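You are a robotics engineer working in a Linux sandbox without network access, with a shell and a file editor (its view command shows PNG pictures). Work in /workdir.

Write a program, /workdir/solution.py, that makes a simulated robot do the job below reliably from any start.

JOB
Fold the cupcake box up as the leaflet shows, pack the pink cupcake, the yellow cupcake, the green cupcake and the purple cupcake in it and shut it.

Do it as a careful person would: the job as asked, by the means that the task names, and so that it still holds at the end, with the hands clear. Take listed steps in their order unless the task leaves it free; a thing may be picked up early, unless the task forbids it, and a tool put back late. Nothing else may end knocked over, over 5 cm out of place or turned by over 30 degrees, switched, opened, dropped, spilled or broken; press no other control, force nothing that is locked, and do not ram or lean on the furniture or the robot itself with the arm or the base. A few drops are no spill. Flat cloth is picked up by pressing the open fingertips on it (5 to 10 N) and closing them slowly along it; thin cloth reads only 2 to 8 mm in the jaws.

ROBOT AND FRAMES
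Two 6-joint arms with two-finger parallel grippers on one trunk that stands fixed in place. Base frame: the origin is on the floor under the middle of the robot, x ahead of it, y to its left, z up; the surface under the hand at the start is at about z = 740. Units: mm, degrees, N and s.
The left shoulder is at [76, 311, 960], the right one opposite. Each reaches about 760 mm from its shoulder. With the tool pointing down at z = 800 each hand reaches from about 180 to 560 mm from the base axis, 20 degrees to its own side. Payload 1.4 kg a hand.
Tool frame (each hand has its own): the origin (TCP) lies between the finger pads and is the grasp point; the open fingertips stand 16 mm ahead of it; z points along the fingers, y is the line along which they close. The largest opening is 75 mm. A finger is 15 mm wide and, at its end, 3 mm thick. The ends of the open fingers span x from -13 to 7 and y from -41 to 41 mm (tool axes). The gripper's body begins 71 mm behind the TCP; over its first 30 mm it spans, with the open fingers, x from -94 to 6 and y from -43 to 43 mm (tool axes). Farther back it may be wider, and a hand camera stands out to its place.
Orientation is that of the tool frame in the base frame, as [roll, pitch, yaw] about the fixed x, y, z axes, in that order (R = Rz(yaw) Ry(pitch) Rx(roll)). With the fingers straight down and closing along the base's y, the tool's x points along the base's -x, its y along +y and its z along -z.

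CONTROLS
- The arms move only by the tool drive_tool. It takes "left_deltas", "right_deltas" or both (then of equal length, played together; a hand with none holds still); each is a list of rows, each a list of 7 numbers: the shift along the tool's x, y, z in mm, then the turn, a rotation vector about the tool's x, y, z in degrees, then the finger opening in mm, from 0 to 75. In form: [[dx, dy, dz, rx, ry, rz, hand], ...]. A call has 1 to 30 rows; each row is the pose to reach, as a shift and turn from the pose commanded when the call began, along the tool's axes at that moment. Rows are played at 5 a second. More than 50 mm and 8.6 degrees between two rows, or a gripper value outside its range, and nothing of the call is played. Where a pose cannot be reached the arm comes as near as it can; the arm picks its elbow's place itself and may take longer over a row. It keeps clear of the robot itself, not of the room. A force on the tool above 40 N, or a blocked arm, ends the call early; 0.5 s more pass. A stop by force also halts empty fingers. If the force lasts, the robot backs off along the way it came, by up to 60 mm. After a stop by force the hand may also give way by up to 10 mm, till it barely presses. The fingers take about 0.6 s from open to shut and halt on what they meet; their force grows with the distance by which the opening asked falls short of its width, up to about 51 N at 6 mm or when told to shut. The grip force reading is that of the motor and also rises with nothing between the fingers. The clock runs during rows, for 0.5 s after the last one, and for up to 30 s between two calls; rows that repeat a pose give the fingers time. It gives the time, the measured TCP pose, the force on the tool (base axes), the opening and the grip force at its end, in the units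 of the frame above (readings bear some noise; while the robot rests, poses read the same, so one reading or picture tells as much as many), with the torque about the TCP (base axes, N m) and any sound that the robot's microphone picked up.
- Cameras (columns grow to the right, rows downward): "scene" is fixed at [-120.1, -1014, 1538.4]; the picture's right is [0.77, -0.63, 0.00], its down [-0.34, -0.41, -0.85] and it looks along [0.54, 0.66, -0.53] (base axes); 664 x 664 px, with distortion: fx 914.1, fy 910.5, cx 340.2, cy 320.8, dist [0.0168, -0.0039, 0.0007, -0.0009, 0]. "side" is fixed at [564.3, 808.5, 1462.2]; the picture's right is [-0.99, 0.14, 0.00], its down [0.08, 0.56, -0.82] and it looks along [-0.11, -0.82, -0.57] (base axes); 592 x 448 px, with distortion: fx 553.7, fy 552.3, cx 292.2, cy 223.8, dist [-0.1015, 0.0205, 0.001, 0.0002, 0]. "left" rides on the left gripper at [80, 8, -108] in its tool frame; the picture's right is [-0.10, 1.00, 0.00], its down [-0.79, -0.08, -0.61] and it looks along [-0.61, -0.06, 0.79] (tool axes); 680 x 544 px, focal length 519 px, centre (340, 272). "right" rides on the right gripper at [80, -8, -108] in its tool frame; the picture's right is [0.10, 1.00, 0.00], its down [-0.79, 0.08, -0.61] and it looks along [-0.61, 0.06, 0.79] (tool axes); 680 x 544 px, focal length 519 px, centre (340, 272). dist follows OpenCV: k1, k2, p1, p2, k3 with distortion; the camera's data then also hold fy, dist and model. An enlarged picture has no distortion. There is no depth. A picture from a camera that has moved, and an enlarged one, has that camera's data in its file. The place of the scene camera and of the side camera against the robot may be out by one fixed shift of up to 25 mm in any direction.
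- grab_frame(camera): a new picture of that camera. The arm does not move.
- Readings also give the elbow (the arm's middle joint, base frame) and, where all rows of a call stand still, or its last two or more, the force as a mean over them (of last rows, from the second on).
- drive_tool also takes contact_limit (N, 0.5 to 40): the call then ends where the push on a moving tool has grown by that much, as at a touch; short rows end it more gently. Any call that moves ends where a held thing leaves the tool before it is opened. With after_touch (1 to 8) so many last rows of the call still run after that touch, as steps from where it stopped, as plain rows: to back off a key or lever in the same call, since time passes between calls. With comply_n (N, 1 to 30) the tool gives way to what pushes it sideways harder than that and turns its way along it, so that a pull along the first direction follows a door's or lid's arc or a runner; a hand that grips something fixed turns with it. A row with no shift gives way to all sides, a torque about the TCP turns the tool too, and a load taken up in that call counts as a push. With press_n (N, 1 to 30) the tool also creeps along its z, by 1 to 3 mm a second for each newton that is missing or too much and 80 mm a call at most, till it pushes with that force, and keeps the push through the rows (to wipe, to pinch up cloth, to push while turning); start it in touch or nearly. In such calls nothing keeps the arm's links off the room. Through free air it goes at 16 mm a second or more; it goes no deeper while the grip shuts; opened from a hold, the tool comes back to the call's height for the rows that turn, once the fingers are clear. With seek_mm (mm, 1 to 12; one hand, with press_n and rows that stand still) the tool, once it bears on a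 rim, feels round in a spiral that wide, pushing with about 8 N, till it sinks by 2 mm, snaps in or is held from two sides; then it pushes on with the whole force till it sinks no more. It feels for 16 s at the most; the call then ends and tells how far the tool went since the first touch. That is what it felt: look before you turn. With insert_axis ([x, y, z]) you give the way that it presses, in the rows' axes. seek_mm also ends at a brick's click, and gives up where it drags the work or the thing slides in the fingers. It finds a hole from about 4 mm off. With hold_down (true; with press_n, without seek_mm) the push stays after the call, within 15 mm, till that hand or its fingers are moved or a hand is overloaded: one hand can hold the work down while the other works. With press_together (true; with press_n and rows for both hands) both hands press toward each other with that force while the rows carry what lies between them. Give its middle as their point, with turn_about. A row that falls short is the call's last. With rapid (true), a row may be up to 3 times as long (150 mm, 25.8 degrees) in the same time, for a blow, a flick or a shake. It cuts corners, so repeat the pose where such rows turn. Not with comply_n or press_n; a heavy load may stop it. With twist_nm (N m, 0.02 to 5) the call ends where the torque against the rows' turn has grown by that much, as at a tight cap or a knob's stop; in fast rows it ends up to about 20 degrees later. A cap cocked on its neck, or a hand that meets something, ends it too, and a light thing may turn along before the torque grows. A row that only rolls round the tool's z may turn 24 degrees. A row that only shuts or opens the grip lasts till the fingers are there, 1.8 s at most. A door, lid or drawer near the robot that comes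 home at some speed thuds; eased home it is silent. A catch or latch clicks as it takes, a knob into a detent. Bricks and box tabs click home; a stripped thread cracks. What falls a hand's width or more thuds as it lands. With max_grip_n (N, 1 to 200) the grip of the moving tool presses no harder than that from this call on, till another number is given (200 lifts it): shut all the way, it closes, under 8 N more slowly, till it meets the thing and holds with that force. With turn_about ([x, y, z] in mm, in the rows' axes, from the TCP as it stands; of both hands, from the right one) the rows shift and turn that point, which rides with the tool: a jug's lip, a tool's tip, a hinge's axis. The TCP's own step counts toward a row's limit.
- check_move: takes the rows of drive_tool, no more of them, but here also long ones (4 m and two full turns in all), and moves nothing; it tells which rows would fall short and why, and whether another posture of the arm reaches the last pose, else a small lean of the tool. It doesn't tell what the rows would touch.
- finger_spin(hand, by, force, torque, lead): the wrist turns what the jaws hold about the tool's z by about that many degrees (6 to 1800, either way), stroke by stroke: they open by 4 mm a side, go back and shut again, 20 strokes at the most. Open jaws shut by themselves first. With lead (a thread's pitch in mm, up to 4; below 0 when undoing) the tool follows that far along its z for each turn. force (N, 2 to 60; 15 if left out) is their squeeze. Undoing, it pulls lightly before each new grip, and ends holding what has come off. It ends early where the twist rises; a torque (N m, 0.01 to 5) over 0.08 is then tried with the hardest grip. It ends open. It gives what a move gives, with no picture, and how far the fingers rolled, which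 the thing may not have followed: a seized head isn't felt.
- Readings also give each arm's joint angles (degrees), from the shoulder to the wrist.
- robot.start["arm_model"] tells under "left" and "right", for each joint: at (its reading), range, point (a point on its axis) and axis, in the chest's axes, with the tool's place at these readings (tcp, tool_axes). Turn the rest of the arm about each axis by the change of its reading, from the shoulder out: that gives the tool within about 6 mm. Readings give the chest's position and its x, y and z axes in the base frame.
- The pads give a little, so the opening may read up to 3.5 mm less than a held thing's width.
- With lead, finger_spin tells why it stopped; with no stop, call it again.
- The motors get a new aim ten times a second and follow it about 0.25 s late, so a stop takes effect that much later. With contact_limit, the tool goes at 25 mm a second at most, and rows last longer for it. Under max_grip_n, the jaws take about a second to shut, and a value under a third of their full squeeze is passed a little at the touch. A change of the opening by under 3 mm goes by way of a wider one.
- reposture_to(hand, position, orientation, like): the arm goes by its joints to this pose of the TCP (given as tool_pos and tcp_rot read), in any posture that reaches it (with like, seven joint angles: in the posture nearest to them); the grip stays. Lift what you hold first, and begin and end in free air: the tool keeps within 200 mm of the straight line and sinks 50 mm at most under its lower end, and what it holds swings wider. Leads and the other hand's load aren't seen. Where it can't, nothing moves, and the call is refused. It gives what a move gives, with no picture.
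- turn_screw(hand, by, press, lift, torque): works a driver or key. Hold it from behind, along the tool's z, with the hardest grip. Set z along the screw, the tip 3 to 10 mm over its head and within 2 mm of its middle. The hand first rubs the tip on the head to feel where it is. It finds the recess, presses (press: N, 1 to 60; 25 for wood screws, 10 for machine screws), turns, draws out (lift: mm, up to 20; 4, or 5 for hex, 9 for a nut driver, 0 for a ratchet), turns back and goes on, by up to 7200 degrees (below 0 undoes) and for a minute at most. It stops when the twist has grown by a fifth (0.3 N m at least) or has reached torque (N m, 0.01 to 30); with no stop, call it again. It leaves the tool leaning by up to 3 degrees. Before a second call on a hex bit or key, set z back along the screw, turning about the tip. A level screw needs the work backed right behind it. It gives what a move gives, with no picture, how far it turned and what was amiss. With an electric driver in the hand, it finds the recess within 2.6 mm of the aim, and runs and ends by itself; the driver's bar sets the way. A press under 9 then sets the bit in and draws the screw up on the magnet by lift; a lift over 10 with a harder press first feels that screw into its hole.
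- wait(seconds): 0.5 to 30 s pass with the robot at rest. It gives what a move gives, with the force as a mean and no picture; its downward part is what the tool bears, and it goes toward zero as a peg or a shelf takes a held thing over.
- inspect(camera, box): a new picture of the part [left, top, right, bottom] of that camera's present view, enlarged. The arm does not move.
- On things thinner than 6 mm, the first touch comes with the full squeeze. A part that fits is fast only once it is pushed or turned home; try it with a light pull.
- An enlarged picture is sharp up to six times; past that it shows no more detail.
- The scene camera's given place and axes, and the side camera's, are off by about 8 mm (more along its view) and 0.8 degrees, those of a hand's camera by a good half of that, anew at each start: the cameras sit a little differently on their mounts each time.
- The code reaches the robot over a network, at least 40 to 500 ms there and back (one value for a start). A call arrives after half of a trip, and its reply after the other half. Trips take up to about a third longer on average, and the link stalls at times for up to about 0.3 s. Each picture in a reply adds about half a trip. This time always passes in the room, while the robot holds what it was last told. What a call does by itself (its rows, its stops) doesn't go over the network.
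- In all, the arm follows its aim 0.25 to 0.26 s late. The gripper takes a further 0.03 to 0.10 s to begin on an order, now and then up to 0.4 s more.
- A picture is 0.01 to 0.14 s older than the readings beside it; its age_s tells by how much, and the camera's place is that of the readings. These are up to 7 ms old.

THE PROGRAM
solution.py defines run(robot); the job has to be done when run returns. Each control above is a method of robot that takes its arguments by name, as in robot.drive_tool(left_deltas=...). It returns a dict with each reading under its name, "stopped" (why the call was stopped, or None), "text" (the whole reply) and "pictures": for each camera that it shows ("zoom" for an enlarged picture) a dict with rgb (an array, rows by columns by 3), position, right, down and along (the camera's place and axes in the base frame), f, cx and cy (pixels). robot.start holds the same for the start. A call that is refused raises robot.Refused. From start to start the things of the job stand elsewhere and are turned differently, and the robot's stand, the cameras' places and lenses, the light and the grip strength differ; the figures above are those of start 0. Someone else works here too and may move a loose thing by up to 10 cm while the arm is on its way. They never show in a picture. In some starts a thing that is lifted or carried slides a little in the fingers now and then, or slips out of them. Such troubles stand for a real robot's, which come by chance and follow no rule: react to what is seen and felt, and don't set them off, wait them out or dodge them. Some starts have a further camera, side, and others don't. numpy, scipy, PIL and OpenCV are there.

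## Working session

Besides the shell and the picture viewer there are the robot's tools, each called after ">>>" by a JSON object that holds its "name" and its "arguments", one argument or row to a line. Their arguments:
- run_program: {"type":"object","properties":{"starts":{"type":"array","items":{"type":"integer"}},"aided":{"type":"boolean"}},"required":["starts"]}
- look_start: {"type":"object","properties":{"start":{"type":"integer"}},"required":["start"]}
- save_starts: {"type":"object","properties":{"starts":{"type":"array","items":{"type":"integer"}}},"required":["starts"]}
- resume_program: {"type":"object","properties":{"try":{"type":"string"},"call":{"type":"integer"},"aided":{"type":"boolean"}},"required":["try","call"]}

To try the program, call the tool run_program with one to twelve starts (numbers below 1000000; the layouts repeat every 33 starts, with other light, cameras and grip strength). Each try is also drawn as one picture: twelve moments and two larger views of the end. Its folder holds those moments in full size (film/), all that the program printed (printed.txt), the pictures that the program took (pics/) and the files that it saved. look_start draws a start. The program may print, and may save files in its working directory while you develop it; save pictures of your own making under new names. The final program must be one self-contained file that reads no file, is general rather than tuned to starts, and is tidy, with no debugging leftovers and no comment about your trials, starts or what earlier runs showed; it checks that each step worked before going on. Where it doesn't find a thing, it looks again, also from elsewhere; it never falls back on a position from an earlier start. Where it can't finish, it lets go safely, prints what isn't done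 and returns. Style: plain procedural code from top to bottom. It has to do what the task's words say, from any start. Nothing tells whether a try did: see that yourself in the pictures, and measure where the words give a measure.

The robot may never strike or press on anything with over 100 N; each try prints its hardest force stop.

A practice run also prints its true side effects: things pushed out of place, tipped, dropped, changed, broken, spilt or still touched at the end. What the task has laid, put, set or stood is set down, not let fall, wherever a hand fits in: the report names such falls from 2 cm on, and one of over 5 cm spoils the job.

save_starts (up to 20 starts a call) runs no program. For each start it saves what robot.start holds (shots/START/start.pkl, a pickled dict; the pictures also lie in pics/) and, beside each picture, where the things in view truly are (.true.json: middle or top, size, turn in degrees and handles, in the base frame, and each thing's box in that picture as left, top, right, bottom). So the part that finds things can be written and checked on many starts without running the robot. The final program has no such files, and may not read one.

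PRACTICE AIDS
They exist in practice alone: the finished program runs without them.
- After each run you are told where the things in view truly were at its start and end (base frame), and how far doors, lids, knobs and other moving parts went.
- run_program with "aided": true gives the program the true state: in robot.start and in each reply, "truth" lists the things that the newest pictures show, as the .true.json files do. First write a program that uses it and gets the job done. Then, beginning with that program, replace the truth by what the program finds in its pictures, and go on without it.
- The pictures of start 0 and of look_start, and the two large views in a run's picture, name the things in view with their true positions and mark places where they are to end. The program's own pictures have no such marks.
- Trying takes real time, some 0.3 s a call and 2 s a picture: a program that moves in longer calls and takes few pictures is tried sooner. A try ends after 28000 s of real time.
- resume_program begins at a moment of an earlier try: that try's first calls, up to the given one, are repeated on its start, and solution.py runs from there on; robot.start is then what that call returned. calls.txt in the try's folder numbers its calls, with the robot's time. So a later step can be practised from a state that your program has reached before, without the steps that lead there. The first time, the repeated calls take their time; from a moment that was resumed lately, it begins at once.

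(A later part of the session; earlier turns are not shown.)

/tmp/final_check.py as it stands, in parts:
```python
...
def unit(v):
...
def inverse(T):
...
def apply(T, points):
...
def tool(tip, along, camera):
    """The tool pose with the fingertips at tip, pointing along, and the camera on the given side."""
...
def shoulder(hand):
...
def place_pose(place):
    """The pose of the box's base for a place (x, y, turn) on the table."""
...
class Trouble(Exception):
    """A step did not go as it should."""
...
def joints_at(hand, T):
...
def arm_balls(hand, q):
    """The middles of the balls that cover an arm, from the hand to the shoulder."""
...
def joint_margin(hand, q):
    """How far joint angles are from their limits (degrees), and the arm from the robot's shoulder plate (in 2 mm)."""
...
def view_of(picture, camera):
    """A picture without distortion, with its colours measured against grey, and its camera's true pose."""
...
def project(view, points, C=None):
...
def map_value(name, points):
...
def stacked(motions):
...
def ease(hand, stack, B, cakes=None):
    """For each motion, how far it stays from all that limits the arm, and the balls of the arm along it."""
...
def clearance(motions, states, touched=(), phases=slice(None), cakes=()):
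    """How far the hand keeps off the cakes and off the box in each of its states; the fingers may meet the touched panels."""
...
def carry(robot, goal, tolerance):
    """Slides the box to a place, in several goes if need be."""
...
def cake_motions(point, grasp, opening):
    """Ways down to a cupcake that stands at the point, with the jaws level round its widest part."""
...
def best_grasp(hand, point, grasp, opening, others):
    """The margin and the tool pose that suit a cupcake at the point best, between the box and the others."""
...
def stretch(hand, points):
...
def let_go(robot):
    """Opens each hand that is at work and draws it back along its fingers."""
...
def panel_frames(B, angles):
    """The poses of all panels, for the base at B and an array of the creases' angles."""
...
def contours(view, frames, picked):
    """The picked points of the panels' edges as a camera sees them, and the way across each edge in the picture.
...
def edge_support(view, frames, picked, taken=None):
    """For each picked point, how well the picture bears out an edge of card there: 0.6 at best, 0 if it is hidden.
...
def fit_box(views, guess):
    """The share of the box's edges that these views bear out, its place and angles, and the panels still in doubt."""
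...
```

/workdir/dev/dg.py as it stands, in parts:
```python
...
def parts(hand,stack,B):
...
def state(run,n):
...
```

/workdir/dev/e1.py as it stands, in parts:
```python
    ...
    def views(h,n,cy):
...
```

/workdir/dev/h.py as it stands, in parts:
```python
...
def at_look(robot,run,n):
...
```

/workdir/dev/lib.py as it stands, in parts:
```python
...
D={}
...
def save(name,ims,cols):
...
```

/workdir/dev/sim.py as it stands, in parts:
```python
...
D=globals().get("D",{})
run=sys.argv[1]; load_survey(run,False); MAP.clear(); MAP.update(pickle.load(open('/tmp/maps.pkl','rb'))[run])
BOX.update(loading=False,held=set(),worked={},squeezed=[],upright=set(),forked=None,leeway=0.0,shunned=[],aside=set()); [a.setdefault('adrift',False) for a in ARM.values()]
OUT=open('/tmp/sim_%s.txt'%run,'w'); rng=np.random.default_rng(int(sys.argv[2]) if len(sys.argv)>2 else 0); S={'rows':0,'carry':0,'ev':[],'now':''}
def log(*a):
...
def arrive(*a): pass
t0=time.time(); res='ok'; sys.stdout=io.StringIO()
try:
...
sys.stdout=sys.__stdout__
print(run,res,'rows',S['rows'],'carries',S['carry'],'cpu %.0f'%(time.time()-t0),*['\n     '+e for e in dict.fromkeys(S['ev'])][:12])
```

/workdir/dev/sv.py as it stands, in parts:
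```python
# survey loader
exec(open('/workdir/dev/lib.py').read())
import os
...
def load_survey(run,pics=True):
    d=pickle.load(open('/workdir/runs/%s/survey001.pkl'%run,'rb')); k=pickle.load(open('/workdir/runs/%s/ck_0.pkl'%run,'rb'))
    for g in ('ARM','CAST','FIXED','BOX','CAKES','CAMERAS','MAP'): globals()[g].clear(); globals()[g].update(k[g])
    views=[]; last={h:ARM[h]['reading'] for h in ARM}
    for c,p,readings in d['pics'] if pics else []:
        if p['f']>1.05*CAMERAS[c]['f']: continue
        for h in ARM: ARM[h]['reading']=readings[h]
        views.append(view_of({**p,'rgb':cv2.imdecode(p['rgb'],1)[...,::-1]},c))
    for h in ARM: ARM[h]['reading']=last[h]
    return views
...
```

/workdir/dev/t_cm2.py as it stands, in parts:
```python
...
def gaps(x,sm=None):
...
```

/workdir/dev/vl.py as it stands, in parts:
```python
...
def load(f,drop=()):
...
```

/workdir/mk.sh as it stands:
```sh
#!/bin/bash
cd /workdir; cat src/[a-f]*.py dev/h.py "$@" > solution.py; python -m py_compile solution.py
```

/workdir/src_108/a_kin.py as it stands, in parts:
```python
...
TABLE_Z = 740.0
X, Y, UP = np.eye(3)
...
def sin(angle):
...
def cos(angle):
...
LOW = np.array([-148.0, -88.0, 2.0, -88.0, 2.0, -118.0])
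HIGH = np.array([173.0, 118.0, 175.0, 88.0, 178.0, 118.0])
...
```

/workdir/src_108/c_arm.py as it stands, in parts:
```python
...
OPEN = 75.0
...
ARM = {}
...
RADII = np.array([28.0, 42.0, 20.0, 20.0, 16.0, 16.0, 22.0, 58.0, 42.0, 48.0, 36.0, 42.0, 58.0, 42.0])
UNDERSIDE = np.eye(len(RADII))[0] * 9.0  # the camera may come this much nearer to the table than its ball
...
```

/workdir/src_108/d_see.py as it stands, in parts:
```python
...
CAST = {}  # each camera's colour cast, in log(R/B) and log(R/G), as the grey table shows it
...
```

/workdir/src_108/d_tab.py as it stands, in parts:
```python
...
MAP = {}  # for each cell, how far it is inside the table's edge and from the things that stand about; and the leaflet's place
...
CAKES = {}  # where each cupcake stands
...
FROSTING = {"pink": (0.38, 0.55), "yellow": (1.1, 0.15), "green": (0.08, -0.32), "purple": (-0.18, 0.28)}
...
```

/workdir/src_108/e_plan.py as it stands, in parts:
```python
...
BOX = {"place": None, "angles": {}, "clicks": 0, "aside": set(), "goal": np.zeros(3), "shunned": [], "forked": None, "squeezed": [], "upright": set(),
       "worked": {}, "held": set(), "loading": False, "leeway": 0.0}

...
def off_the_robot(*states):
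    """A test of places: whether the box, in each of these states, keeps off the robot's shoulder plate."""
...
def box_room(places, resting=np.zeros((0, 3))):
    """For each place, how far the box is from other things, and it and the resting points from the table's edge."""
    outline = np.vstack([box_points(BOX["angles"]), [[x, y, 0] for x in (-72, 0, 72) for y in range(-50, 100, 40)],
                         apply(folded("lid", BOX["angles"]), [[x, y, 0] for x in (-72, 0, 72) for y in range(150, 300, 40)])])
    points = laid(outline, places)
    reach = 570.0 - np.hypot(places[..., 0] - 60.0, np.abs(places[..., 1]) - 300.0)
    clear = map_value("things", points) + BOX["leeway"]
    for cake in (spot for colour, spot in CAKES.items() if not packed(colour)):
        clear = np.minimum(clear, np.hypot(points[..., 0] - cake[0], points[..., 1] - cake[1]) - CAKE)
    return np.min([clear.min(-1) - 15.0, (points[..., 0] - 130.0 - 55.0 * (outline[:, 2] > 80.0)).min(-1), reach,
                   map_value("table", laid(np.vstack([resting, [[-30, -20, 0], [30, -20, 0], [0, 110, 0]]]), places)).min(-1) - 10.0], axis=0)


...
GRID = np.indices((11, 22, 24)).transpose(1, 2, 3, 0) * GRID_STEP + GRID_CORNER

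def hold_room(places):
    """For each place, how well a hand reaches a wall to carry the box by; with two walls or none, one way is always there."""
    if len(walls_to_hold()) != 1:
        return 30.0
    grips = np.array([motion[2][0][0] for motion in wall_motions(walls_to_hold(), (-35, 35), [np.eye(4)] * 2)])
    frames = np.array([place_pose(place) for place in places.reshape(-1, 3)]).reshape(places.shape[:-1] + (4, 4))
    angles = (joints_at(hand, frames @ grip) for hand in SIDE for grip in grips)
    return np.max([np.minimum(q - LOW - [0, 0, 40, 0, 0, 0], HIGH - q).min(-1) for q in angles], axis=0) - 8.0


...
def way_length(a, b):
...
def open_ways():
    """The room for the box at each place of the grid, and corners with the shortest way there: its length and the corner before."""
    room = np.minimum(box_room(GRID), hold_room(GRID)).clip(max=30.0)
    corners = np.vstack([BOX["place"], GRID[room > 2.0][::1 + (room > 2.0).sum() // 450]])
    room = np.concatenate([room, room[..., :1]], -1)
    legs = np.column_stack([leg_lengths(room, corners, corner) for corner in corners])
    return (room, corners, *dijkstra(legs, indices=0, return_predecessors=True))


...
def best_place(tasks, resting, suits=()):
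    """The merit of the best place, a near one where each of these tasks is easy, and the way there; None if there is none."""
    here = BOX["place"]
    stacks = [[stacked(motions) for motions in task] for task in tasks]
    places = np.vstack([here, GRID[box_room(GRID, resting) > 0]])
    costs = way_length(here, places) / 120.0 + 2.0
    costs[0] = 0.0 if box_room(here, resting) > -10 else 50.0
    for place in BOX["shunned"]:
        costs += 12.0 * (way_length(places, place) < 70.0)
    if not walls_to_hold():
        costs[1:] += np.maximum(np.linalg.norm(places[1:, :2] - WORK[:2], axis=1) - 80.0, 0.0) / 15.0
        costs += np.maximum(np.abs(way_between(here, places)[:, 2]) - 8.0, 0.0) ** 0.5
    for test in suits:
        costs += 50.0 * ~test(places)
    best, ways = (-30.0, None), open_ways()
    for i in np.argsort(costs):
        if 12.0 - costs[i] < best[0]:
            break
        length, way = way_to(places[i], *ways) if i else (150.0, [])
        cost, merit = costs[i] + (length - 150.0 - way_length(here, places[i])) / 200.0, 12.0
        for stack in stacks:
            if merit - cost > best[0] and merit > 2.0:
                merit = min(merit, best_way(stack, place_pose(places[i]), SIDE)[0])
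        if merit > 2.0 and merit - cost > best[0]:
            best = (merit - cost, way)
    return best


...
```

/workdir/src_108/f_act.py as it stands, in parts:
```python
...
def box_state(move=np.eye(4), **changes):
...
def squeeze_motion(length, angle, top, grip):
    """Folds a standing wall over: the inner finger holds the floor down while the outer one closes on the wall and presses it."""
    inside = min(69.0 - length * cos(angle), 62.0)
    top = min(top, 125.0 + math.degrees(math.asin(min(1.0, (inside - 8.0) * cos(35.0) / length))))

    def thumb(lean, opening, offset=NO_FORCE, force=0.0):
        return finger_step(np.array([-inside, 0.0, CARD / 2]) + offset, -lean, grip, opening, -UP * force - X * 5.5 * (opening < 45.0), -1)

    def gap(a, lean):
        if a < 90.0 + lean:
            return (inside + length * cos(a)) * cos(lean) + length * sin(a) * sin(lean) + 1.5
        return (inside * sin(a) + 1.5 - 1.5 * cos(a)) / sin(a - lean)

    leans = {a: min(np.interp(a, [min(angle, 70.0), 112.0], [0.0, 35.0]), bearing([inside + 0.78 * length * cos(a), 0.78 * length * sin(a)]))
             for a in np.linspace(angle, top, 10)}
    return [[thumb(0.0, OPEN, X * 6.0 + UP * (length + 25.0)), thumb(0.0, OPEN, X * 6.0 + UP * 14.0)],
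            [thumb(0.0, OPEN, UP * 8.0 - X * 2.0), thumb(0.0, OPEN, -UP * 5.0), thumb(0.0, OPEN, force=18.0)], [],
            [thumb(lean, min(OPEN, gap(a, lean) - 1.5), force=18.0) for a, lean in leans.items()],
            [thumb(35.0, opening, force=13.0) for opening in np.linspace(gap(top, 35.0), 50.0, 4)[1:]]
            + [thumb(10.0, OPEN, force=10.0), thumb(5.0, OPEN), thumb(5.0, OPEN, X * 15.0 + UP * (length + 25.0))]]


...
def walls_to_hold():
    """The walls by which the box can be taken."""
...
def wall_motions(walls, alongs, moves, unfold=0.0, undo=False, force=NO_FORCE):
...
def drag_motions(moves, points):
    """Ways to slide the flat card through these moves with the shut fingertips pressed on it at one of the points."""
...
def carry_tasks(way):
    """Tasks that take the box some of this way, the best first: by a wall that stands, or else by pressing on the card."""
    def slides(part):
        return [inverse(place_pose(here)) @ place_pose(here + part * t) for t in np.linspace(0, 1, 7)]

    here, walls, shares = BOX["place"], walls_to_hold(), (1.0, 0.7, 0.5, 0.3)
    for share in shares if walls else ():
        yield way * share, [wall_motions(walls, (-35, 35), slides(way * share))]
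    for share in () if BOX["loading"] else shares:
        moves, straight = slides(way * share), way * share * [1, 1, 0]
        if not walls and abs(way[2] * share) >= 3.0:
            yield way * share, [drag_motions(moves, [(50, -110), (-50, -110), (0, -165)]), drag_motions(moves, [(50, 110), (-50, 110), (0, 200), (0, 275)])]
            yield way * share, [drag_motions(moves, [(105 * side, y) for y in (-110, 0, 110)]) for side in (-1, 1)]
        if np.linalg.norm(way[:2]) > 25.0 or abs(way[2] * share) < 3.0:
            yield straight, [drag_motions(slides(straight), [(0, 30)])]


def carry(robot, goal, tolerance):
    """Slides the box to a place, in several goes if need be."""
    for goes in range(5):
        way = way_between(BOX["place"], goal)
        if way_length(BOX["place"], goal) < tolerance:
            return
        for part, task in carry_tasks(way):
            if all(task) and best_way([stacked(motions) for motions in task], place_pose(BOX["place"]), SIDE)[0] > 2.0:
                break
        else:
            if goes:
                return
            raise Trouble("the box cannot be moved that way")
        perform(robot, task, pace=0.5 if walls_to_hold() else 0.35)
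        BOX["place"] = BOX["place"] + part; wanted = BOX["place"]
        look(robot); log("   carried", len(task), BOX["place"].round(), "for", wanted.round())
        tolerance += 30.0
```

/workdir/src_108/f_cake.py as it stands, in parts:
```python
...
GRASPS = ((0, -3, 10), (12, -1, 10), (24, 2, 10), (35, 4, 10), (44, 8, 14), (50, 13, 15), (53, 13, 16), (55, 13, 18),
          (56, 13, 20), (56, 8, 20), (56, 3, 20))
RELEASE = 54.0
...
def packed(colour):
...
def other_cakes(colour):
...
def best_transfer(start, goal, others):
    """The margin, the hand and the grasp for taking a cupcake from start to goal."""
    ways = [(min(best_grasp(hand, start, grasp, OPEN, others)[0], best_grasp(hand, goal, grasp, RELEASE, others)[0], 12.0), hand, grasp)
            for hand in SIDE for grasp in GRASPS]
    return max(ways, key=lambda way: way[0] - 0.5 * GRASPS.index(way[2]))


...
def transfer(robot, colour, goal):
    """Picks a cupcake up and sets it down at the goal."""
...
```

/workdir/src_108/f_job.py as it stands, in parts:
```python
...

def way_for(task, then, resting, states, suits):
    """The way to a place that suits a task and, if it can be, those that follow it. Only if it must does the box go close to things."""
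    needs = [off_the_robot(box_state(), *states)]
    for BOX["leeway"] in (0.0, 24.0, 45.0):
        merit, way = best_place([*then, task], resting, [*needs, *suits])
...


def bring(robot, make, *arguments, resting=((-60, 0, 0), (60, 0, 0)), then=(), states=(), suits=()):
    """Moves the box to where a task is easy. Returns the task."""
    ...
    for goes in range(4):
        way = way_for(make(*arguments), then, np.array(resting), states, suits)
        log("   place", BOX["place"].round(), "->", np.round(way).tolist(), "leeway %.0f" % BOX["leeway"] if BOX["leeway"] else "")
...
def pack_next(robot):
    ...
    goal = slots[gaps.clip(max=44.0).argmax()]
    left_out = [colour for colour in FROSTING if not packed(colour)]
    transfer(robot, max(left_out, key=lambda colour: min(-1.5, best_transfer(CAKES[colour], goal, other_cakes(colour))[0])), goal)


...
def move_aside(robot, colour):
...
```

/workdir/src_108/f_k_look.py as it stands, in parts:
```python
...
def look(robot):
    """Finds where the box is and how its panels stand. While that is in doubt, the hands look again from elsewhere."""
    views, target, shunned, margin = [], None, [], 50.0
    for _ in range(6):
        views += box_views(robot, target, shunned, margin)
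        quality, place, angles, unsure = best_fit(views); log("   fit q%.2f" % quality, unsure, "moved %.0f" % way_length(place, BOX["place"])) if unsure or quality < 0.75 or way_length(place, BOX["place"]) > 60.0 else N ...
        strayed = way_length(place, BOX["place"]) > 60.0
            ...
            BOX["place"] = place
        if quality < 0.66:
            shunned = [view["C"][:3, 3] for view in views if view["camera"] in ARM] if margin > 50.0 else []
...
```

```bash
cd /workdir && export OMP_NUM_THREADS=1 OPENBLAS_NUM_THREADS=1; sed -n 30,48p dev/vl.py; cat > dev/rc.py <<'E'
exec(open('/workdir/dev/sv.py').read())
load_survey('109_start56',False)
print(ARM['right']['offsets'],ARM['right']['base'][:3,3])
p=np.array([746,-54.8,740.]); h='right'; d=unit((p-shoulder(h))*[1,1,0]); print('stretch',stretch(h,p))
def maxr(slant,beyond,height,camera,q2):
    for r in np.arange(800,500,-2.):
        P=shoulder(h)*[1,1,0]+d*r+UP*740+d*beyond+UP*height
        z=d*sin(slant)-UP*cos(slant); T=tool(P,z,camera)
        q=joints_at(h,T)
        if q[2]>=q2:
            b=arm_balls(h,q); return r,q.round().tolist(),(b[:,2]-TABLE_Z+UNDERSIDE-RADII).min().round(),(b[:,2]-TABLE_Z+UNDERSIDE-RADII).argmin()
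for g in ((50,13,15),(56,13,20),(56,3,20),(56,0,24),(62,0,30)):
    for q2 in (26,18): print(g,q2,maxr(*g,-d,q2))
for g in ((30,3,12),(40,3,20),(45,3,25)):
    print('up',g,maxr(*g,d,26))
s=np.cross(UP,d)
for g in ((50,3,15),(60,3,20),(70,3,20),(75,3,25)):
    for c in (s,-s): print('side',g,maxr(*g,c,26))
E
python dev/rc.py; cat > dev/v74.py <<'E'
exec(open('/workdir/dev/vl.py').read().split("if __name__")[0].split("\nfor f in")[0])
E
python - <<'E'
exec(open('/workdir/dev/lib.py').read())
f='/workdir/runs/109_start74/look016.pkl'; d=pickle.load(open(f,'rb'))
for a in d['ARM'].values():
    if a['fingers'] is not None: a['fingers']=np.unpackbits(a['fingers']).reshape(544,680)>0
for g in ('ARM','CAST','FIXED','BOX','CAKES'): globals()[g].clear(); globals()[g].update(d[g])
MAP.update(pickle.load(open(f.rsplit('/',1)[0]+'/ck_0.pkl','rb'))['MAP']); views=[]
print(CAST,[c for c,_,_ in d['pics']])
for c,p,readings in d['pics'][:4]:
    for h in ARM: ARM[h]['reading']=readings[h]
    views.append(view_of({**p,'rgb':cv2.imdecode(p['rgb'],1)[...,::-1]},c))
q,*r=fit_box(views,BOX['angles']); print(q); vs,B,angles,*_=D['fit']; ims=[]
for v,o in zip(vs,views):
    sup,sh=edge_support(v,panel_frames(B,angles),slice(None)); print(v['camera'],sup.sum()/sh.sum()+.4,sh.sum())
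    pts=contours(v,panel_frames(B,angles),slice(None))[0]; im=np.clip(o['rgb'],0,255).astype(np.uint8).copy(); pp=project(o,pts,v['C'])
    for p_,s_,k in zip(pp,sup,sh):
        if k: cv2.circle(im,p_.astype(int).tolist(),2,(0,255,0) if s_>.3 else (255,0,0) if s_<-.3 else (255,255,0),-1)
    ims.append(cv2.resize(im,(400,330))); ims.append(cv2.resize(np.dstack([((v['card']+1)*127).astype(np.uint8)]*3),(400,330)))
save('/workdir/pics/m.png',ims,4)
E
```

```text
    for v in views:
        fr=panel_frames(B,angles); pts,ac,shown,free=contours(v,fr,slice(None)); sup=edge_support(v,fr,slice(None))[0]; px=project(v,pts)
        lo=np.clip(px.min(0)-25,0,None); hi=np.minimum(px.max(0)+25,v['shade'].shape[::-1]); s=size/max((hi-lo).max(),50)
        g=np.exp(v['shade'])-12; im=np.dstack([g*np.exp(v['brown']/4),g,g*np.exp(-v['brown']/4)])*np.where(v['seen'],1.15,0.5)[...,None]
        im=cv2.warpAffine(np.clip(im,0,255).astype(np.uint8),np.array([[s,0,-lo[0]*s],[0,s,-lo[1]*s]]),(size,size))
        for p,fr_,su in zip((px[shown]-lo)*s,free[shown],sup[shown]): cv2.circle(im,(int(p[0]*8),int(p[1]*8)),9,(255,0,0) if su<0 else (0,255,0) if fr_ else (0,255,255),-1,cv2.LINE_AA,3)
        ims.append(im)
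    save(name,ims,2)
def one(f,drop=()):
    views,place,angles,b=load(f,drop); t=time.time(); exp=dict(BOX['angles']); ep=BOX['place'].copy()
    q,p,a,unsure=best_fit(views); leads=dict(zip(CREASES,D['fit'][6])); e=p-place; e[2]=wrap(e[2]); c=D['coarse']; ce=np.array([*c[:2,3],bearing(c[:3,0])])-place; ce[2]=wrap(ce[2])
    return dict(f=f,e=e,ce=ce,q=q,a=a,true=angles,exp=exp,t=time.time()-t,tilt=b['tilt'],doubt=D['fit'][3],n=D['fit'][5].sum(),place=place,held=set(BOX['held']),ep=ep,leads=leads,worked=set(BOX['worked']))
def line(r,thr=2.5):
    return '%s e%s q%.2f n%d t%d %.1fs '%(r['f'].split('runs/')[1].replace('_start','s').replace('/look',':')[:-4],r['e'].round(1),r['q'],r['n'],r['tilt'],r['t'])+' '.join('%s%s %.0f(%.0f e%.0f l%.0f d%.1f)'%(short(k),'*'*(k in r['worked']),r['a'][k],v,r['exp'][k],r['leads'][k],r['doubt'][6+CREASES.index(k)]) for k,v in r['true'].items() if abs(r['a'][k]-v)>thr and k not in r['held'])
if __name__=='__main__':
    for n in sys.argv[2:]:
        print(line(one('/workdir/runs/%s/look%03d.pkl'%(sys.argv[1],int(n)))))
    draw()
[-0.2  0.1 -0.8 -0.3 -1.1 -0.6] [ 4.9 -3.  -2.9]
stretch 728.504660245904
(50, 13, 15) 26 (np.float64(686.0), [20.0, 84.0, 28.0, 18.0, 90.0, 0.0], np.float64(15.0), np.int64(0))
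(50, 13, 15) 18 (np.float64(688.0), [20.0, 86.0, 24.0, 21.0, 90.0, 0.0], np.float64(15.0), np.int64(0))
(56, 13, 20) 26 (np.float64(706.0), [20.0, 86.0, 27.0, 11.0, 90.0, 0.0], np.float64(3.0), np.int64(0))
(56, 13, 20) 18 (np.float64(708.0), [20.0, 88.0, 23.0, 14.0, 90.0, 0.0], np.float64(3.0), np.int64(0))
(56, 3, 20) 26 (np.float64(716.0), [20.0, 86.0, 27.0, 11.0, 90.0, 0.0], np.float64(3.0), np.int64(0))
(56, 3, 20) 18 (np.float64(718.0), [20.0, 88.0, 23.0, 14.0, 90.0, 0.0], np.float64(3.0), np.int64(0))
(56, 0, 24) 26 (np.float64(718.0), [20.0, 84.0, 29.0, 11.0, 90.0, 0.0], np.float64(7.0), np.int64(0))
(56, 0, 24) 18 (np.float64(722.0), [20.0, 89.0, 20.0, 16.0, 90.0, 0.0], np.float64(7.0), np.int64(0))
(62, 0, 30) 26 (np.float64(736.0), [20.0, 87.0, 28.0, 4.0, 90.0, 0.0], np.float64(-4.0), np.int64(0))
(62, 0, 30) 18 (np.float64(738.0), [20.0, 89.0, 23.0, 6.0, 90.0, 0.0], np.float64(-4.0), np.int64(0))
up (30, 3, 12) (np.float64(694.0), [20.0, 84.0, 29.0, 38.0, 90.0, -180.0], np.float64(32.0), np.int64(6))
up (40, 3, 20) (np.float64(726.0), [20.0, 87.0, 28.0, 26.0, 90.0, -180.0], np.float64(21.0), np.int64(2))
up (45, 3, 25) (np.float64(738.0), [20.0, 87.0, 29.0, 18.0, 90.0, -180.0], np.float64(16.0), np.int64(2))
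side (50, 3, 15) (np.float64(722.0), [16.0, 88.0, 27.0, 15.0, 87.0, 87.0], np.float64(14.0), np.int64(3))
side (50, 3, 15) (np.float64(722.0), [24.0, 88.0, 26.0, 16.0, 93.0, -87.0], np.float64(14.0), np.int64(2))
side (60, 3, 20) (np.float64(744.0), [16.0, 91.0, 28.0, 1.0, 86.0, 88.0], np.float64(-0.0), np.int64(3))
side (60, 3, 20) (np.float64(744.0), [24.0, 92.0, 27.0, 2.0, 94.0, -88.0], np.float64(-0.0), np.int64(2))
side (70, 3, 20) (np.float64(756.0), [16.0, 96.0, 27.0, -13.0, 86.0, 89.0], np.float64(-20.0), np.int64(3))
side (70, 3, 20) (np.float64(756.0), [24.0, 96.0, 26.0, -13.0, 94.0, -88.0], np.float64(-19.0), np.int64(2))
side (75, 3, 25) (np.float64(758.0), [16.0, 97.0, 29.0, -21.0, 86.0, 89.0], np.float64(-24.0), np.int64(3))
side (75, 3, 25) (np.float64(758.0), [24.0, 98.0, 28.0, -20.0, 94.0, -89.0], np.float64(-24.0), np.int64(2))
{'scene': array([0.3, 0.1], dtype=float32), 'side': array([-0. , -0.1], dtype=float32), 'right': array([ 0., -0.], dtype=float32), 'left': array([-0. , -0.1], dtype=float32)} ['scene', 'right', 'left', 'side', 'scene', 'right', 'left', 'side', 'scene', 'right', 'left', 'side', 'scene', 'right', 'left', 'side', 'scene', 'right', 'left', 'side', 'scene', 'right', 'left', 'side']
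0.6269438
scene 0.60786062629956 387
right 0.7151103854179383 256
left 0.7486014089276714 465
side 0.4800027717831987 442
```

View /workdir/pics/m.png

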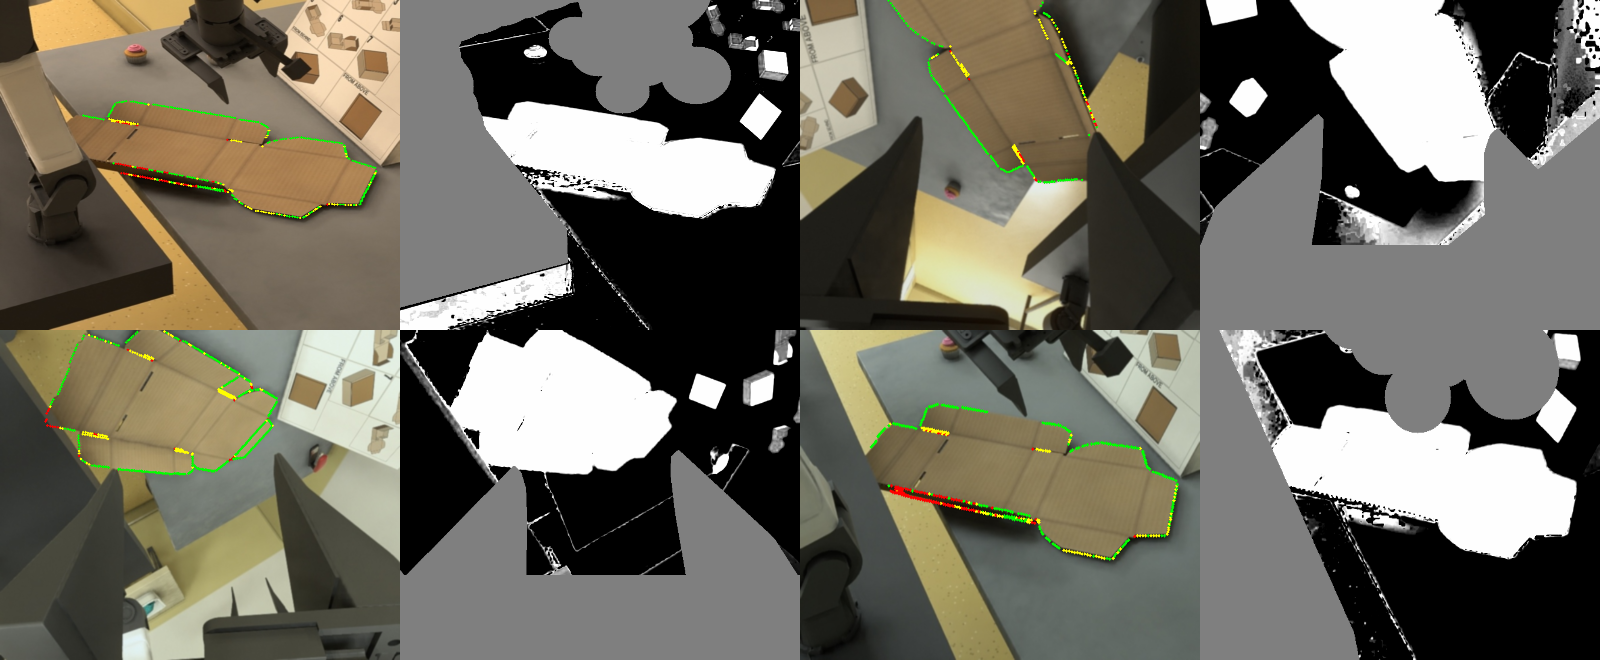

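```bash
cd /workdir && python - <<'E'
def sub(p,a,b):
    s=open(p).read(); assert s.count(a)==1,(p,a,s.count(a)); open(p,'w').write(s.replace(a,b))
# look
sub('src/f_k_look.py','''    """Finds where the box is and how its panels stand. While that is in doubt, the hands look again from elsewhere."""
    views, target, shunned, margin = [], None, [], 50.0
    for _ in range(6):''','''    """Finds where the box is and how its panels stand. While that is in doubt, the hands look again from elsewhere.

    Deep shadow lowers the quality of a true fit, so less is asked of it with each look."""
    views, target, shunned, margin = [], None, [], 50.0
    for least in np.maximum(0.66 - 0.03 * np.arange(9), 0.54):''')
sub('src/f_k_look.py','''        if quality < 0.66:''','''        if quality < least:''')
# leeway
sub('src/e_plan.py','''"loading": False, "leeway": 0.0}''','''"loading": False, "leeway": 0}
HOLD_ROOM = {}''')
sub('src/e_plan.py','''map_value("things", points) + BOX["leeway"]''','''map_value("things", points) + 22.0 * BOX["leeway"]''')
sub('src/e_plan.py','''def hold_room(places):
    """For each place, how well a hand reaches a wall to carry the box by; with two walls or none, one way is always there."""
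    if len(walls_to_hold()) != 1:
        return 30.0
    grips = np.array([motion[2][0][0] for motion in wall_motions(walls_to_hold(), (-35, 35), [np.eye(4)] * 2)])
    frames = np.array([place_pose(place) for place in places.reshape(-1, 3)]).reshape(places.shape[:-1] + (4, 4))
    angles = (joints_at(hand, frames @ grip) for hand in SIDE for grip in grips)
    return np.max([np.minimum(q - LOW - [0, 0, 40, 0, 0, 0], HIGH - q).min(-1) for q in angles], axis=0) - 8.0
''','''def hold_room():
    """For each place of the grid, how well a hand reaches a wall to carry the box by; with two walls or none, one way is always there."""
    walls = tuple(walls_to_hold())
    if len(walls) == 1 and walls not in HOLD_ROOM:
        frames = np.array([place_pose(place) for place in GRID.reshape(-1, 3)]).reshape(GRID.shape[:-1] + (4, 4))
        motions = wall_motions(walls, (-35, 35), [np.eye(4)] * 2)
        margins = [np.minimum(*(joint_margin(hand, joints_at(hand, frames @ motion[phase][0][0])) for phase in (0, 2)))
                   for hand in SIDE for motion in motions]
        HOLD_ROOM[walls] = 1.5 * (np.max(margins, axis=0) - 5.0)
    return HOLD_ROOM.get(walls, 30.0)
''')
sub('src/e_plan.py','hold_room(GRID))','hold_room())')
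sub('src/e_plan.py','costs += 12.0 * (way_length(places, place) < 70.0)','costs += 18.0 * (way_length(places, place) < 70.0)')
s=open('src/f_job.py').read(); a=s.index('def way_for'); b=s.index('def bring')
s=s[:a]+'''def way_for(make, arguments, then, resting, states, suits):
    """The way to a place that suits a task and, if it can be, those that follow it.

    If there is no good one, leeway is given: the box may go close to things, and is held down less hard."""
    needs, options = [off_the_robot(box_state(), *states)], []
    for BOX["leeway"], price in enumerate((0.0, 3.0, 9.0)):
        task = make(*arguments)
        best = best_place([*then, task], resting, [*needs, *suits])
        if then and best[0] < -4.0 or suits and best[1] is None:
            merit, way = best_place([task], resting, needs)
            best = (merit - 6.0, way) if best[1] is None or merit - 6.0 > best[0] else best
        if best[1] is not None:
            options.append((best[0] - price, BOX["leeway"], best[1]))
        if options and max(options)[0] > -2.0 * price:
            break
    if not options:
        raise Trouble("there is no room to work on the box")
    _, BOX["leeway"], way = max(options); log("   options", [(round(o[0]), o[1]) for o in options]) if len(options) > 1 else None
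    return way


'''+s[b:]
s=s.replace("way = way_for(make(*arguments), then,","way = way_for(make, arguments, then,")
open('src/f_job.py','w').write(s)
sub('src/f_act.py','''    inside = min(69.0 - length * cos(angle), 62.0)
''','''    inside, down = min(69.0 - length * cos(angle), 62.0), 18.0 - 1.75 * BOX["leeway"]
''')
sub('src/f_act.py','''thumb(0.0, OPEN, force=18.0)]''','''thumb(0.0, OPEN, force=down)]''')
sub('src/f_act.py','''- 1.5), force=18.0) for''','''- 1.5), force=down) for''')
sub('src/f_act.py','''        if not walls and abs(way[2] * share) >= 3.0:''','''        if BOX["angles"]["front"] < 8.0 and abs(way[2] * share) >= 3.0:''')
sub('src/f_act.py','''            yield way * share, [drag_motions(moves, [(105''','''        if not walls and abs(way[2] * share) >= 3.0:
            yield way * share, [drag_motions(moves, [(105''')
sub('src/f_act.py','''pace=0.5 if walls_to_hold() else 0.35)''','''pace=0.5 if task[0][0][2] else 0.35)''')
# far cupcakes
sub('src/f_cake.py','''(56, 8, 20), (56, 3, 20))''','''(56, 8, 20), (56, 3, 20), (59, 2, 25), (61, 0, 28))''')
sub('src/f_job.py','''    left_out = [colour for colour in FROSTING if not packed(colour)]
    transfer(robot, max(left_out, key=lambda colour: min(-1.5, best_transfer(CAKES[colour], goal, other_cakes(colour))[0])), goal)
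''','''    margins = {colour: min(-1.5, best_transfer(CAKES[colour], goal, other_cakes(colour))[0]) for colour in FROSTING if not packed(colour)}
    colour = max(margins, key=margins.get)
    if margins[colour] < -4.0:
        move_aside(robot, colour)
    transfer(robot, colour, goal)
''')
s=open('dev/sim.py').read()
s=s.replace("MAP.clear(); MAP.update(pickle.load(open('/tmp/maps.pkl','rb'))[run])","\nif 'things' not in MAP: MAP.clear(); MAP.update(pickle.load(open('/tmp/maps.pkl','rb'))[run])").replace("leeway=0.0","leeway=0").replace("'/tmp/sim_%s.txt'%run","'/tmp/sim_%s.txt'%'_'.join(sys.argv[1:])").replace("print(run,res,","print(*sys.argv[1:],res,")
s=s.replace("t0=time.time(); res","if os.environ.get('CAKE'): CAKES['purple']=np.array(eval(os.environ['CAKE']),float)\nt0=time.time(); res")
open('dev/sim.py','w').write(s)
E
export OMP_NUM_THREADS=1 OPENBLAS_NUM_THREADS=1; python - <<'E'
import pickle
M=pickle.load(open('/tmp/maps.pkl','rb')); print(len(M),min(m['things'].min() for m in M.values()))
E
time (printf "109_start85 0\n109_start79 0\n109_start85 1\n109_start79 1\n109_start74 0\n109_start31 0\n" | LAST=3 xargs -L1 -P2 python dev/sim.py); CAKE="[746,-54.8,740]" LAST=2 python dev/sim.py 109_start56; tail -8 /tmp/sim_109_start56.txt
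```

```text
30 -148.0
109_start79 0 ok rows 1824 carries 7 cpu 27 
     leeway 1 @fold_task ('left side', 104.0)
109_start85 0 ok rows 2547 carries 14 cpu 36 
     leeway 1 @lever_task ('right side', 55.0)
109_start79 1 ok rows 1831 carries 8 cpu 24 
     leeway 1 @fold_task ('left side', 104.0)
109_start85 1 ok rows 2445 carries 13 cpu 36 
     leeway 1 @lever_task ('right side', 55.0) 
     leeway 1 @squeeze_task ('left side', 155.0)
109_start31 0 ok rows 1939 carries 10 cpu 32 
     leeway 2 @fold_task ('right side', 104.0) 
     leeway 1 @squeeze_task ('left side', 155.0)
109_start74 0 ok rows 2164 carries 10 cpu 36 
     leeway 1 @squeeze_task ('left side', 155.0)
109_start56 ok rows 320 carries 0 cpu 8 
     T:the purple cupcake is out of r @purple [746.  -54.8 740. ] 
     T:purple @purple [746.  -54.8 740. ]
TROUBLE the purple cupcake is out of reach
aside purple [746.  -54.8 740. ] [540. 140. 740.]
   transfer purple [746.  -54.8 740. ] [540. 140. 740.] left (0, -3, 10) margin -6
TROUBLE the purple cupcake is out of reach
aside purple [746.  -54.8 740. ] [540. 140. 740.]
   transfer purple [746.  -54.8 740. ] [540. 140. 740.] left (0, -3, 10) margin -6
TROUBLE the purple cupcake is out of reach
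TROUBLE stays purple
real	1m38.196s
user	3m11.091s
sys	0m1.979s
```

```bash
cd /workdir && python - <<'E'
def sub(p,a,b):
    s=open(p).read(); assert s.count(a)==1,(p,a,s.count(a)); open(p,'w').write(s.replace(a,b))
sub('src/f_cake.py','''key=lambda way: way[0] - 0.5 * GRASPS.index(way[2]))''','''key=lambda way: way[0] + 2.0 * min(way[0], 0.0) - 0.5 * GRASPS.index(way[2]))''')
E
export OMP_NUM_THREADS=1 OPENBLAS_NUM_THREADS=1; (CAKE="[746,-54.8,740]" LAST=2 python dev/sim.py 109_start56; tail -9 /tmp/sim_109_start56.txt) & (grep -E "==|place|options" /tmp/sim_109_start31_0.txt | cut -c1-120 | head -24; grep -E "==|place|options" /tmp/sim_109_start85_0.txt | cut -c1-120); wait; grep -n "reposture\|^ *[0-9]* " runs/109_start56/calls.txt | sed -n 100,135p | cut -c1-110; grep -n "look n[5-9] " runs/109_start56/log.txt | cut -c1-60
```

```text
== lever_task ('right side', 55.0) t0
   options [(-4, 0), (-6, 1)]
   place [373. -51. 163.] -> [[400.0, -160.0, 165.0]] 
== fold_task ('right side', 104.0) t0
   options [(-15, 0), (-14, 1), (-12, 2)]
   place [ 388. -163.  162.] -> [[480.0, -240.0, 165.0]] leeway 2
== tilt_task ('left side', 55.0) t0
   place [ 487. -238.  165.] -> [[360.0, -80.0, 210.0]] 
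== fold_task ('left side', 104.0) t0
   place [360. -81. 209.] -> [[320.0, -80.0, 210.0], [320.0, -40.0, 225.0]] 
== squeeze_task ('right side', 155.0) t0
   place [320. -40. 226.] -> [[400.0, -40.0, 165.0]] 
== squeeze_task ('right side', 172.0) t0
   place [411. -42. 167.] -> [[360.0, -40.0, 165.0]] 
== squeeze_task ('left side', 155.0) t0
   options [(0, 0), (1, 1)]
   place [366. -29. 167.] -> [[400.0, -440.0, 240.0]] leeway 1
== squeeze_task ('left side', 172.0) t0
   place [ 398. -443.  240.] -> [[400.0, -440.0, 225.0]] 
== lever_task ('right side', 55.0) t0
   options [(-15, 0), (-13, 1), (-19, 2)]
   place [ 368. -121. -167.] -> [[400.0, -200.0, 165.0]] leeway 1
== fold_task ('right side', 104.0) t0
   place [ 388. -203. -197.] -> [[400.0, -120.0, 150.0], [480.0, -40.0, 135.0]] 
== tilt_task ('left side', 55.0) t0
   options [(-1, 0), (-3, 1)]
   place [ 489.  -42. -225.] -> [[400.0, -120.0, 165.0], [360.0, 0.0, 195.0]] 
== fold_task ('left side', 104.0) t0
   place [ 358.    0. -165.] -> [[360.0, -40.0, 195.0], [480.0, 40.0, 105.0], [480.0, 40.0, 75.0]] 
== squeeze_task ('left side', 155.0) t0
   place [ 486.   51. -283.] -> [[480.0, -40.0, 120.0], [320.0, -160.0, 165.0]] 
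== squeeze_task ('right side', 155.0) t0
   place [ 318. -163. -195.] -> [[400.0, -120.0, 165.0]] 
== squeeze_task ('right side', 172.0) t0
   place [ 396. -123. -194.] -> [[400.0, -120.0, 165.0]] 
== squeeze_task ('left side', 172.0) t0
   place [ 398. -115. -194.] -> [[440.0, -40.0, 135.0]] 
109_start56 ok rows 320 carries 0 cpu 8 
     T:the purple cupcake is out of r @purple [746.  -54.8 740. ] 
     T:purple @purple [746.  -54.8 740. ]
   transfer purple [746.  -54.8 740. ] [540. 140. 740.] left (0, -3, 10) margin -6
TROUBLE the purple cupcake is out of reach
aside purple [746.  -54.8 740. ] [540. 140. 740.]
   transfer purple [746.  -54.8 740. ] [540. 140. 740.] left (0, -3, 10) margin -6
TROUBLE the purple cupcake is out of reach
aside purple [746.  -54.8 740. ] [540. 140. 740.]
   transfer purple [746.  -54.8 740. ] [540. 140. 740.] left (0, -3, 10) margin -6
TROUBLE the purple cupcake is out of reach
TROUBLE stays purple
100:100 216.6 s drive_tool
101:101 218.4 s drive_tool
102:102 218.5 s grab_frame
103:103 220.5 s drive_tool
104:104 225.0 s drive_tool
105:105 225.1 s grab_frame
106:106 225.3 s grab_frame
107:107 225.5 s grab_frame
108:108 225.7 s grab_frame
109:109 228.2 s drive_tool
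110:110 229.9 s drive_tool
111:111 230.0 s inspect
112:112 230.2 s grab_frame
113:113 230.3 s grab_frame
114:114 230.7 s inspect
115:115 235.6 s inspect
116:116 235.8 s grab_frame
117:117 236.0 s grab_frame
118:118 236.2 s inspect
119:119 240.5 s inspect
120:120 240.8 s grab_frame
121:121 240.9 s grab_frame
122:122 241.1 s inspect
123:123 252.3 s drive_tool
124:124 253.5 s drive_tool
125:125 254.7 s drive_tool
126:126 256.5 s drive_tool
127:127 258.7 s drive_tool
128:128 260.3 s drive_tool
129:129 265.8 s drive_tool
130:130 267.4 s drive_tool
131:131 269.1 s drive_tool
132:132 270.7 s drive_tool
133:133 270.8 s inspect
134:134 271.0 s grab_frame
135:135 271.2 s grab_frame
42:look n5 c79  t165 
59:look n7 c99  t207 
68:look n9 c114  t230 box(466,-200,135) B=3 L=-3 
```

```bash
cd /workdir && export OMP_NUM_THREADS=1 OPENBLAS_NUM_THREADS=1; cat > dev/rc.py <<'E'
exec(open('/workdir/dev/dg.py').read().split("if __name__")[0])
state('109_start56',9); print(CAKES,MAP['leaflet'],BOX['place'])
p=np.array([746,-54.8,740.]); oth=other_cakes('purple'); B=place_pose(BOX['place'])
for g in GRASPS[-4:]+((60,-2,26),):
    ms=cake_motions(apply(inverse(B),p),g,OPEN); st=stacked(ms); P,_=parts('right',st,B); A=np.array(list(P.values())); gaps=clearance(ms,[box_state()]); e=ease('right',st,B,oth)[0]
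    for i in np.argsort(-P['jm'])[:3]: print(g,i,{k:round(v[i]) for k,v in P.items() if k in('j2','jm','table','things','room')},'gap',gaps[i].round(),'ease',e[i].round(1))
    print('  put',best_grasp('right',np.array([540,140,740.]),g,RELEASE,oth)[0].round(1),best_grasp('right',np.array([600,0,740.]),g,RELEASE,oth)[0].round(1))
E
python dev/rc.py
```

```text
{'pink': array([580., 280., 740.]), 'yellow': array([520., 220., 740.]), 'green': array([600., 200., 740.]), 'purple': array([746. , -54.8, 740. ])} [ 512. -388.  -44.] [ 466.5 -200.4  135.5]
(56, 8, 20) 0 {'j2': 12, 'jm': -6, 'table': 1, 'things': 98, 'room': 1} gap 77.0 ease -6.1
(56, 8, 20) 1 {'j2': 12, 'jm': -6, 'table': 3, 'things': 84, 'room': 3} gap 51.0 ease -6.1
(56, 8, 20) 2 {'j2': 12, 'jm': -6, 'table': 3, 'things': 78, 'room': 3} gap 26.0 ease -6.1
  put 3.9 3.5
(56, 3, 20) 0 {'j2': 12, 'jm': -6, 'table': 1, 'things': 101, 'room': 1} gap 77.0 ease -6.1
(56, 3, 20) 1 {'j2': 12, 'jm': -6, 'table': 3, 'things': 88, 'room': 3} gap 50.0 ease -6.1
(56, 3, 20) 2 {'j2': 12, 'jm': -6, 'table': 3, 'things': 81, 'room': 3} gap 24.0 ease -6.1
  put 3.9 3.5
(59, 2, 25) 6 {'j2': 17, 'jm': -4, 'table': -1, 'things': 72, 'room': -1} gap -14.0 ease -3.7
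(59, 2, 25) 7 {'j2': 14, 'jm': -5, 'table': -1, 'things': 52, 'room': -1} gap -14.0 ease -4.9
(59, 2, 25) 0 {'j2': 12, 'jm': -6, 'table': -2, 'things': 106, 'room': -2} gap 76.0 ease -6.1
  put 0.5 0.1
(61, 0, 28) 6 {'j2': 32, 'jm': 4, 'table': -3, 'things': 71, 'room': -3} gap -17.0 ease -3.3
(61, 0, 28) 7 {'j2': 32, 'jm': 4, 'table': -3, 'things': 51, 'room': -3} gap -17.0 ease -3.4
(61, 0, 28) 5 {'j2': 23, 'jm': 0, 'table': -3, 'things': 89, 'room': -3} gap -17.0 ease -0.3
  put -2.0 -2.4
(60, -2, 26) 6 {'j2': 31, 'jm': 4, 'table': -3, 'things': 71, 'room': -3} gap -16.0 ease -2.5
(60, -2, 26) 7 {'j2': 30, 'jm': 3, 'table': -3, 'things': 51, 'room': -3} gap -16.0 ease -2.6
(60, -2, 26) 5 {'j2': 21, 'jm': -1, 'table': -2, 'things': 89, 'room': -2} gap -16.0 ease -1.3
  put -1.2 -1.6
```

```bash
cd /workdir && cat > dev/e24.py <<'E'
def run(robot):
    d=pickle.load(open('/workdir/runs/109_start56/ck_0.pkl','rb'))
    robot=at_look(robot,'109_start56',9); BOX['leeway']=0; D['calls']=114
    try:
        carry(robot,np.array([400.,-100.,165.])+[-40,-200,-30],5.0)
        for _ in range(2):
            try: move_aside(robot,'purple'); break
            except Trouble as e: log('TROUBLE',e); let_go(robot)
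        look(robot)
    except Exception: log(traceback.format_exc())
E
./mk.sh dev/e24.py; cat > /tmp/bg.sh <<'E'
#!/bin/bash
cd /workdir; export OMP_NUM_THREADS=1 OPENBLAS_NUM_THREADS=1
for r in 094_start19 094_start13 089_start0 089_start7 089_start9 094_start35 094_start10 094_start17 107_start21 107_start27 094_start38 089_start18 107_start22 109_start30 109_start80 109_start61; do LAST=3 nice -n 19 python dev/sim.py $r 2; done > /workdir/bg.txt 2>&1
E
nohup setsid /tmp/bg.sh >/dev/null 2>&1 &
sleep 1
```

```text
(no output)
```

>>> {"name": "resume_program", "arguments": {
  "try": "109_start56",
  "call": 114,
  "aided": true
}}

```text
start 56: the program ran to its end; ended at 238 s after 3 calls; force stops 0; side effects: cake box is still touched; picture: runs/110_start56/film.png
truly, at the start (base frame, mm): cupcake box middle [459.0, -204.0, 741.0], turned 135.0 degrees; pink cupcake middle [597.0, 91.0, 761.0], turned -156.0 degrees; cupcake box inside top [458.0, -205.0, 743.0], turned 135.0 degrees; yellow cupcake middle [511.0, 72.0, 761.0], turned 161.0 degrees; green cupcake middle [378.0, -1.0, 761.0], turned 42.0 degrees; purple cupcake middle [691.0, -130.0, 761.0], turned 131.0 degrees; cupcake box right back ear middle [310.0, -208.0, 741.0], turned to 0.0 degrees (shut 90.0, open 0.0); cupcake box right side middle [385.0, -132.0, 741.0], turned to -0.0 degrees (shut 90.0, open 0.0); cupcake box right lid wing middle [242.0, -292.0, 741.0], turned to 0.0 degrees (shut 90.0, open 0.0); cupcake box back wall middle [383.0, -281.0, 741.0], turned to -0.0 degrees (shut 90.0, open 0.0); cupcake box lid middle [310.0, -354.0, 741.0], turned to 0.0 degrees (shut 90.0, open 0.0); cupcake box right front ear middle [461.0, -55.0, 741.0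], turned to -0.0 degrees (shut 90.0, open 0.0); cupcake box front wall middle [535.0, -127.0, 741.0], turned to -0.0 degrees (shut 90.0, open 0.0); cupcake box left back ear middle [456.0, -353.0, 741.0], turned to 0.0 degrees (shut 90.0, open 0.0); cupcake box lid flap middle [241.0, -424.0, 741.0], turned to 0.0 degrees (shut 90.0, open 0.0); cupcake box left lid wing middle [373.0, -422.0, 741.0], turned to 0.0 degrees (shut 90.0, open 0.0)
truly, at the end (base frame, mm): cupcake box middle [459.0, -204.0, 741.0], turned 135.0 degrees; pink cupcake middle [575.0, 276.0, 761.0], turned -155.0 degrees; cupcake box inside top [458.0, -205.0, 743.0], turned 135.0 degrees; yellow cupcake middle [516.0, 212.0, 761.0], turned 141.0 degrees; green cupcake middle [599.0, 192.0, 761.0], turned 72.0 degrees; purple cupcake middle [742.0, -60.0, 761.0], turned 131.0 degrees; cupcake box back wall middle [383.0, -281.0, 741.0], turned to 0.0 degrees (shut 90.0, open 0.0); cupcake box right side middle [385.0, -132.0, 741.0], turned to 0.0 degrees (shut 90.0, open 0.0); cupcake box left side middle [532.0, -277.0, 741.0], turned to 0.0 degrees (shut 90.0, open 0.0); cupcake box front wall middle [535.0, -127.0, 741.0], turned to -0.0 degrees (shut 90.0, open 0.0); cupcake box right back ear middle [310.0, -208.0, 741.0], turned to 0.0 degrees (shut 90.0, open 0.0); cupcake box left back ear middle [456.0, -353.0, 741.0], turned to 0.0 degrees (shut 90.0, open 0.0); cupcake box wall top middle [556.0, -106.0, 742.0], turned to -0.0 degrees (shut 90.0, open 0.0); cupcake box right front ear middle [461.0, -55.0, 742.0], turned to -0.0 degrees (shut 90.0, open 0.0); cupcake box left front ear middle [608.0, -200.0, 742.0], turned to -0.0 degrees (shut 90.0, open 0.0); cupcake box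 inner wall middle [577.0, -85.0, 742.0], turned to -0.0 degrees (shut 90.0, open 0.0)
truly, parts that move: cupcake box right back ear turns from 90 (shut) to 0 (open) degrees: 0 at the start, 0 to 0 on the way, 0 at the end; cupcake box right side turns from 90 (shut) to 0 (open) degrees: -0 at the start, -0 to -0 on the way, 0 at the end; cupcake box right lid wing turns from 90 (shut) to 0 (open) degrees: 0 at the start, 0 to 0 on the way, 0 at the end; cupcake box back wall turns from 90 (shut) to 0 (open) degrees: -0 at the start, -0 to -0 on the way, 0 at the end; cupcake box lid turns from 90 (shut) to 0 (open) degrees: 0 at the start, 0 to 0 on the way, 0 at the end; cupcake box right front ear turns from 90 (shut) to 0 (open) degrees: -0 at the start, -0 to -0 on the way, -0 at the end; cupcake box front wall turns from 90 (shut) to 0 (open) degrees: -0 at the start, -0 to -0 on the way, -0 at the end; cupcake box left back ear turns from 90 (shut) to 0 (open) degrees: 0 at the start, 0 to 0 on the way, 0 at the end
```

```bash
cd /workdir && cat runs/110_start56/log.txt | cut -c1-200 | tail -24; cat bg.txt
```

```text
   way right [33] margin 16
Traceback (most recent call last):
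  File "solution.py", line 2537, in run
    carry(robot,np.array([400.,-100.,165.])+[-40,-200,-30],5.0)
    ~~~~~^^^^^^^^^^^^^^^^^^^^^^^^^^^^^^^^^^^^^^^^^^^^^^^^^^^^^^
  File "solution.py", line 1553, in carry
    perform(robot, task, pace=0.5 if task[0][0][2] else 0.35)
    ~~~~~~~^^^^^^^^^^^^^^^^^^^^^^^^^^^^^^^^^^^^^^^^^^^^^^^^^^
  File "solution.py", line 1487, in perform
    drive(robot, hand, near, 0.18); say("near", hand)
                                    ~~~^^^^^^^^^^^^^^
  File "solution.py", line 2475, in say
    log(*out,tstr())
             ~~~~^^
  File "solution.py", line 2448, in tstr
    if key!=old.get('box'): s+='box(%d,%d,%d,%d t%d) '%key
       ^^^^^^^^^^^^^^^^^^^
ValueError: operands could not be broadcast together with shapes (3,) (5,) 

cat: bg.txt: No such file or directory
```

```bash
cd /workdir && sed -i "s/BOX\['leeway'\]=0; D\['calls'\]=114/BOX['leeway']=0; D['calls']=114; D['old']={}/" dev/e24.py && ./mk.sh dev/e24.py; nohup setsid bash /tmp/bg.sh >/dev/null 2>&1 &
sleep 3; ls /workdir/bg.txt
```

```text
ls: cannot access '/workdir/bg.txt': No such file or directory
```

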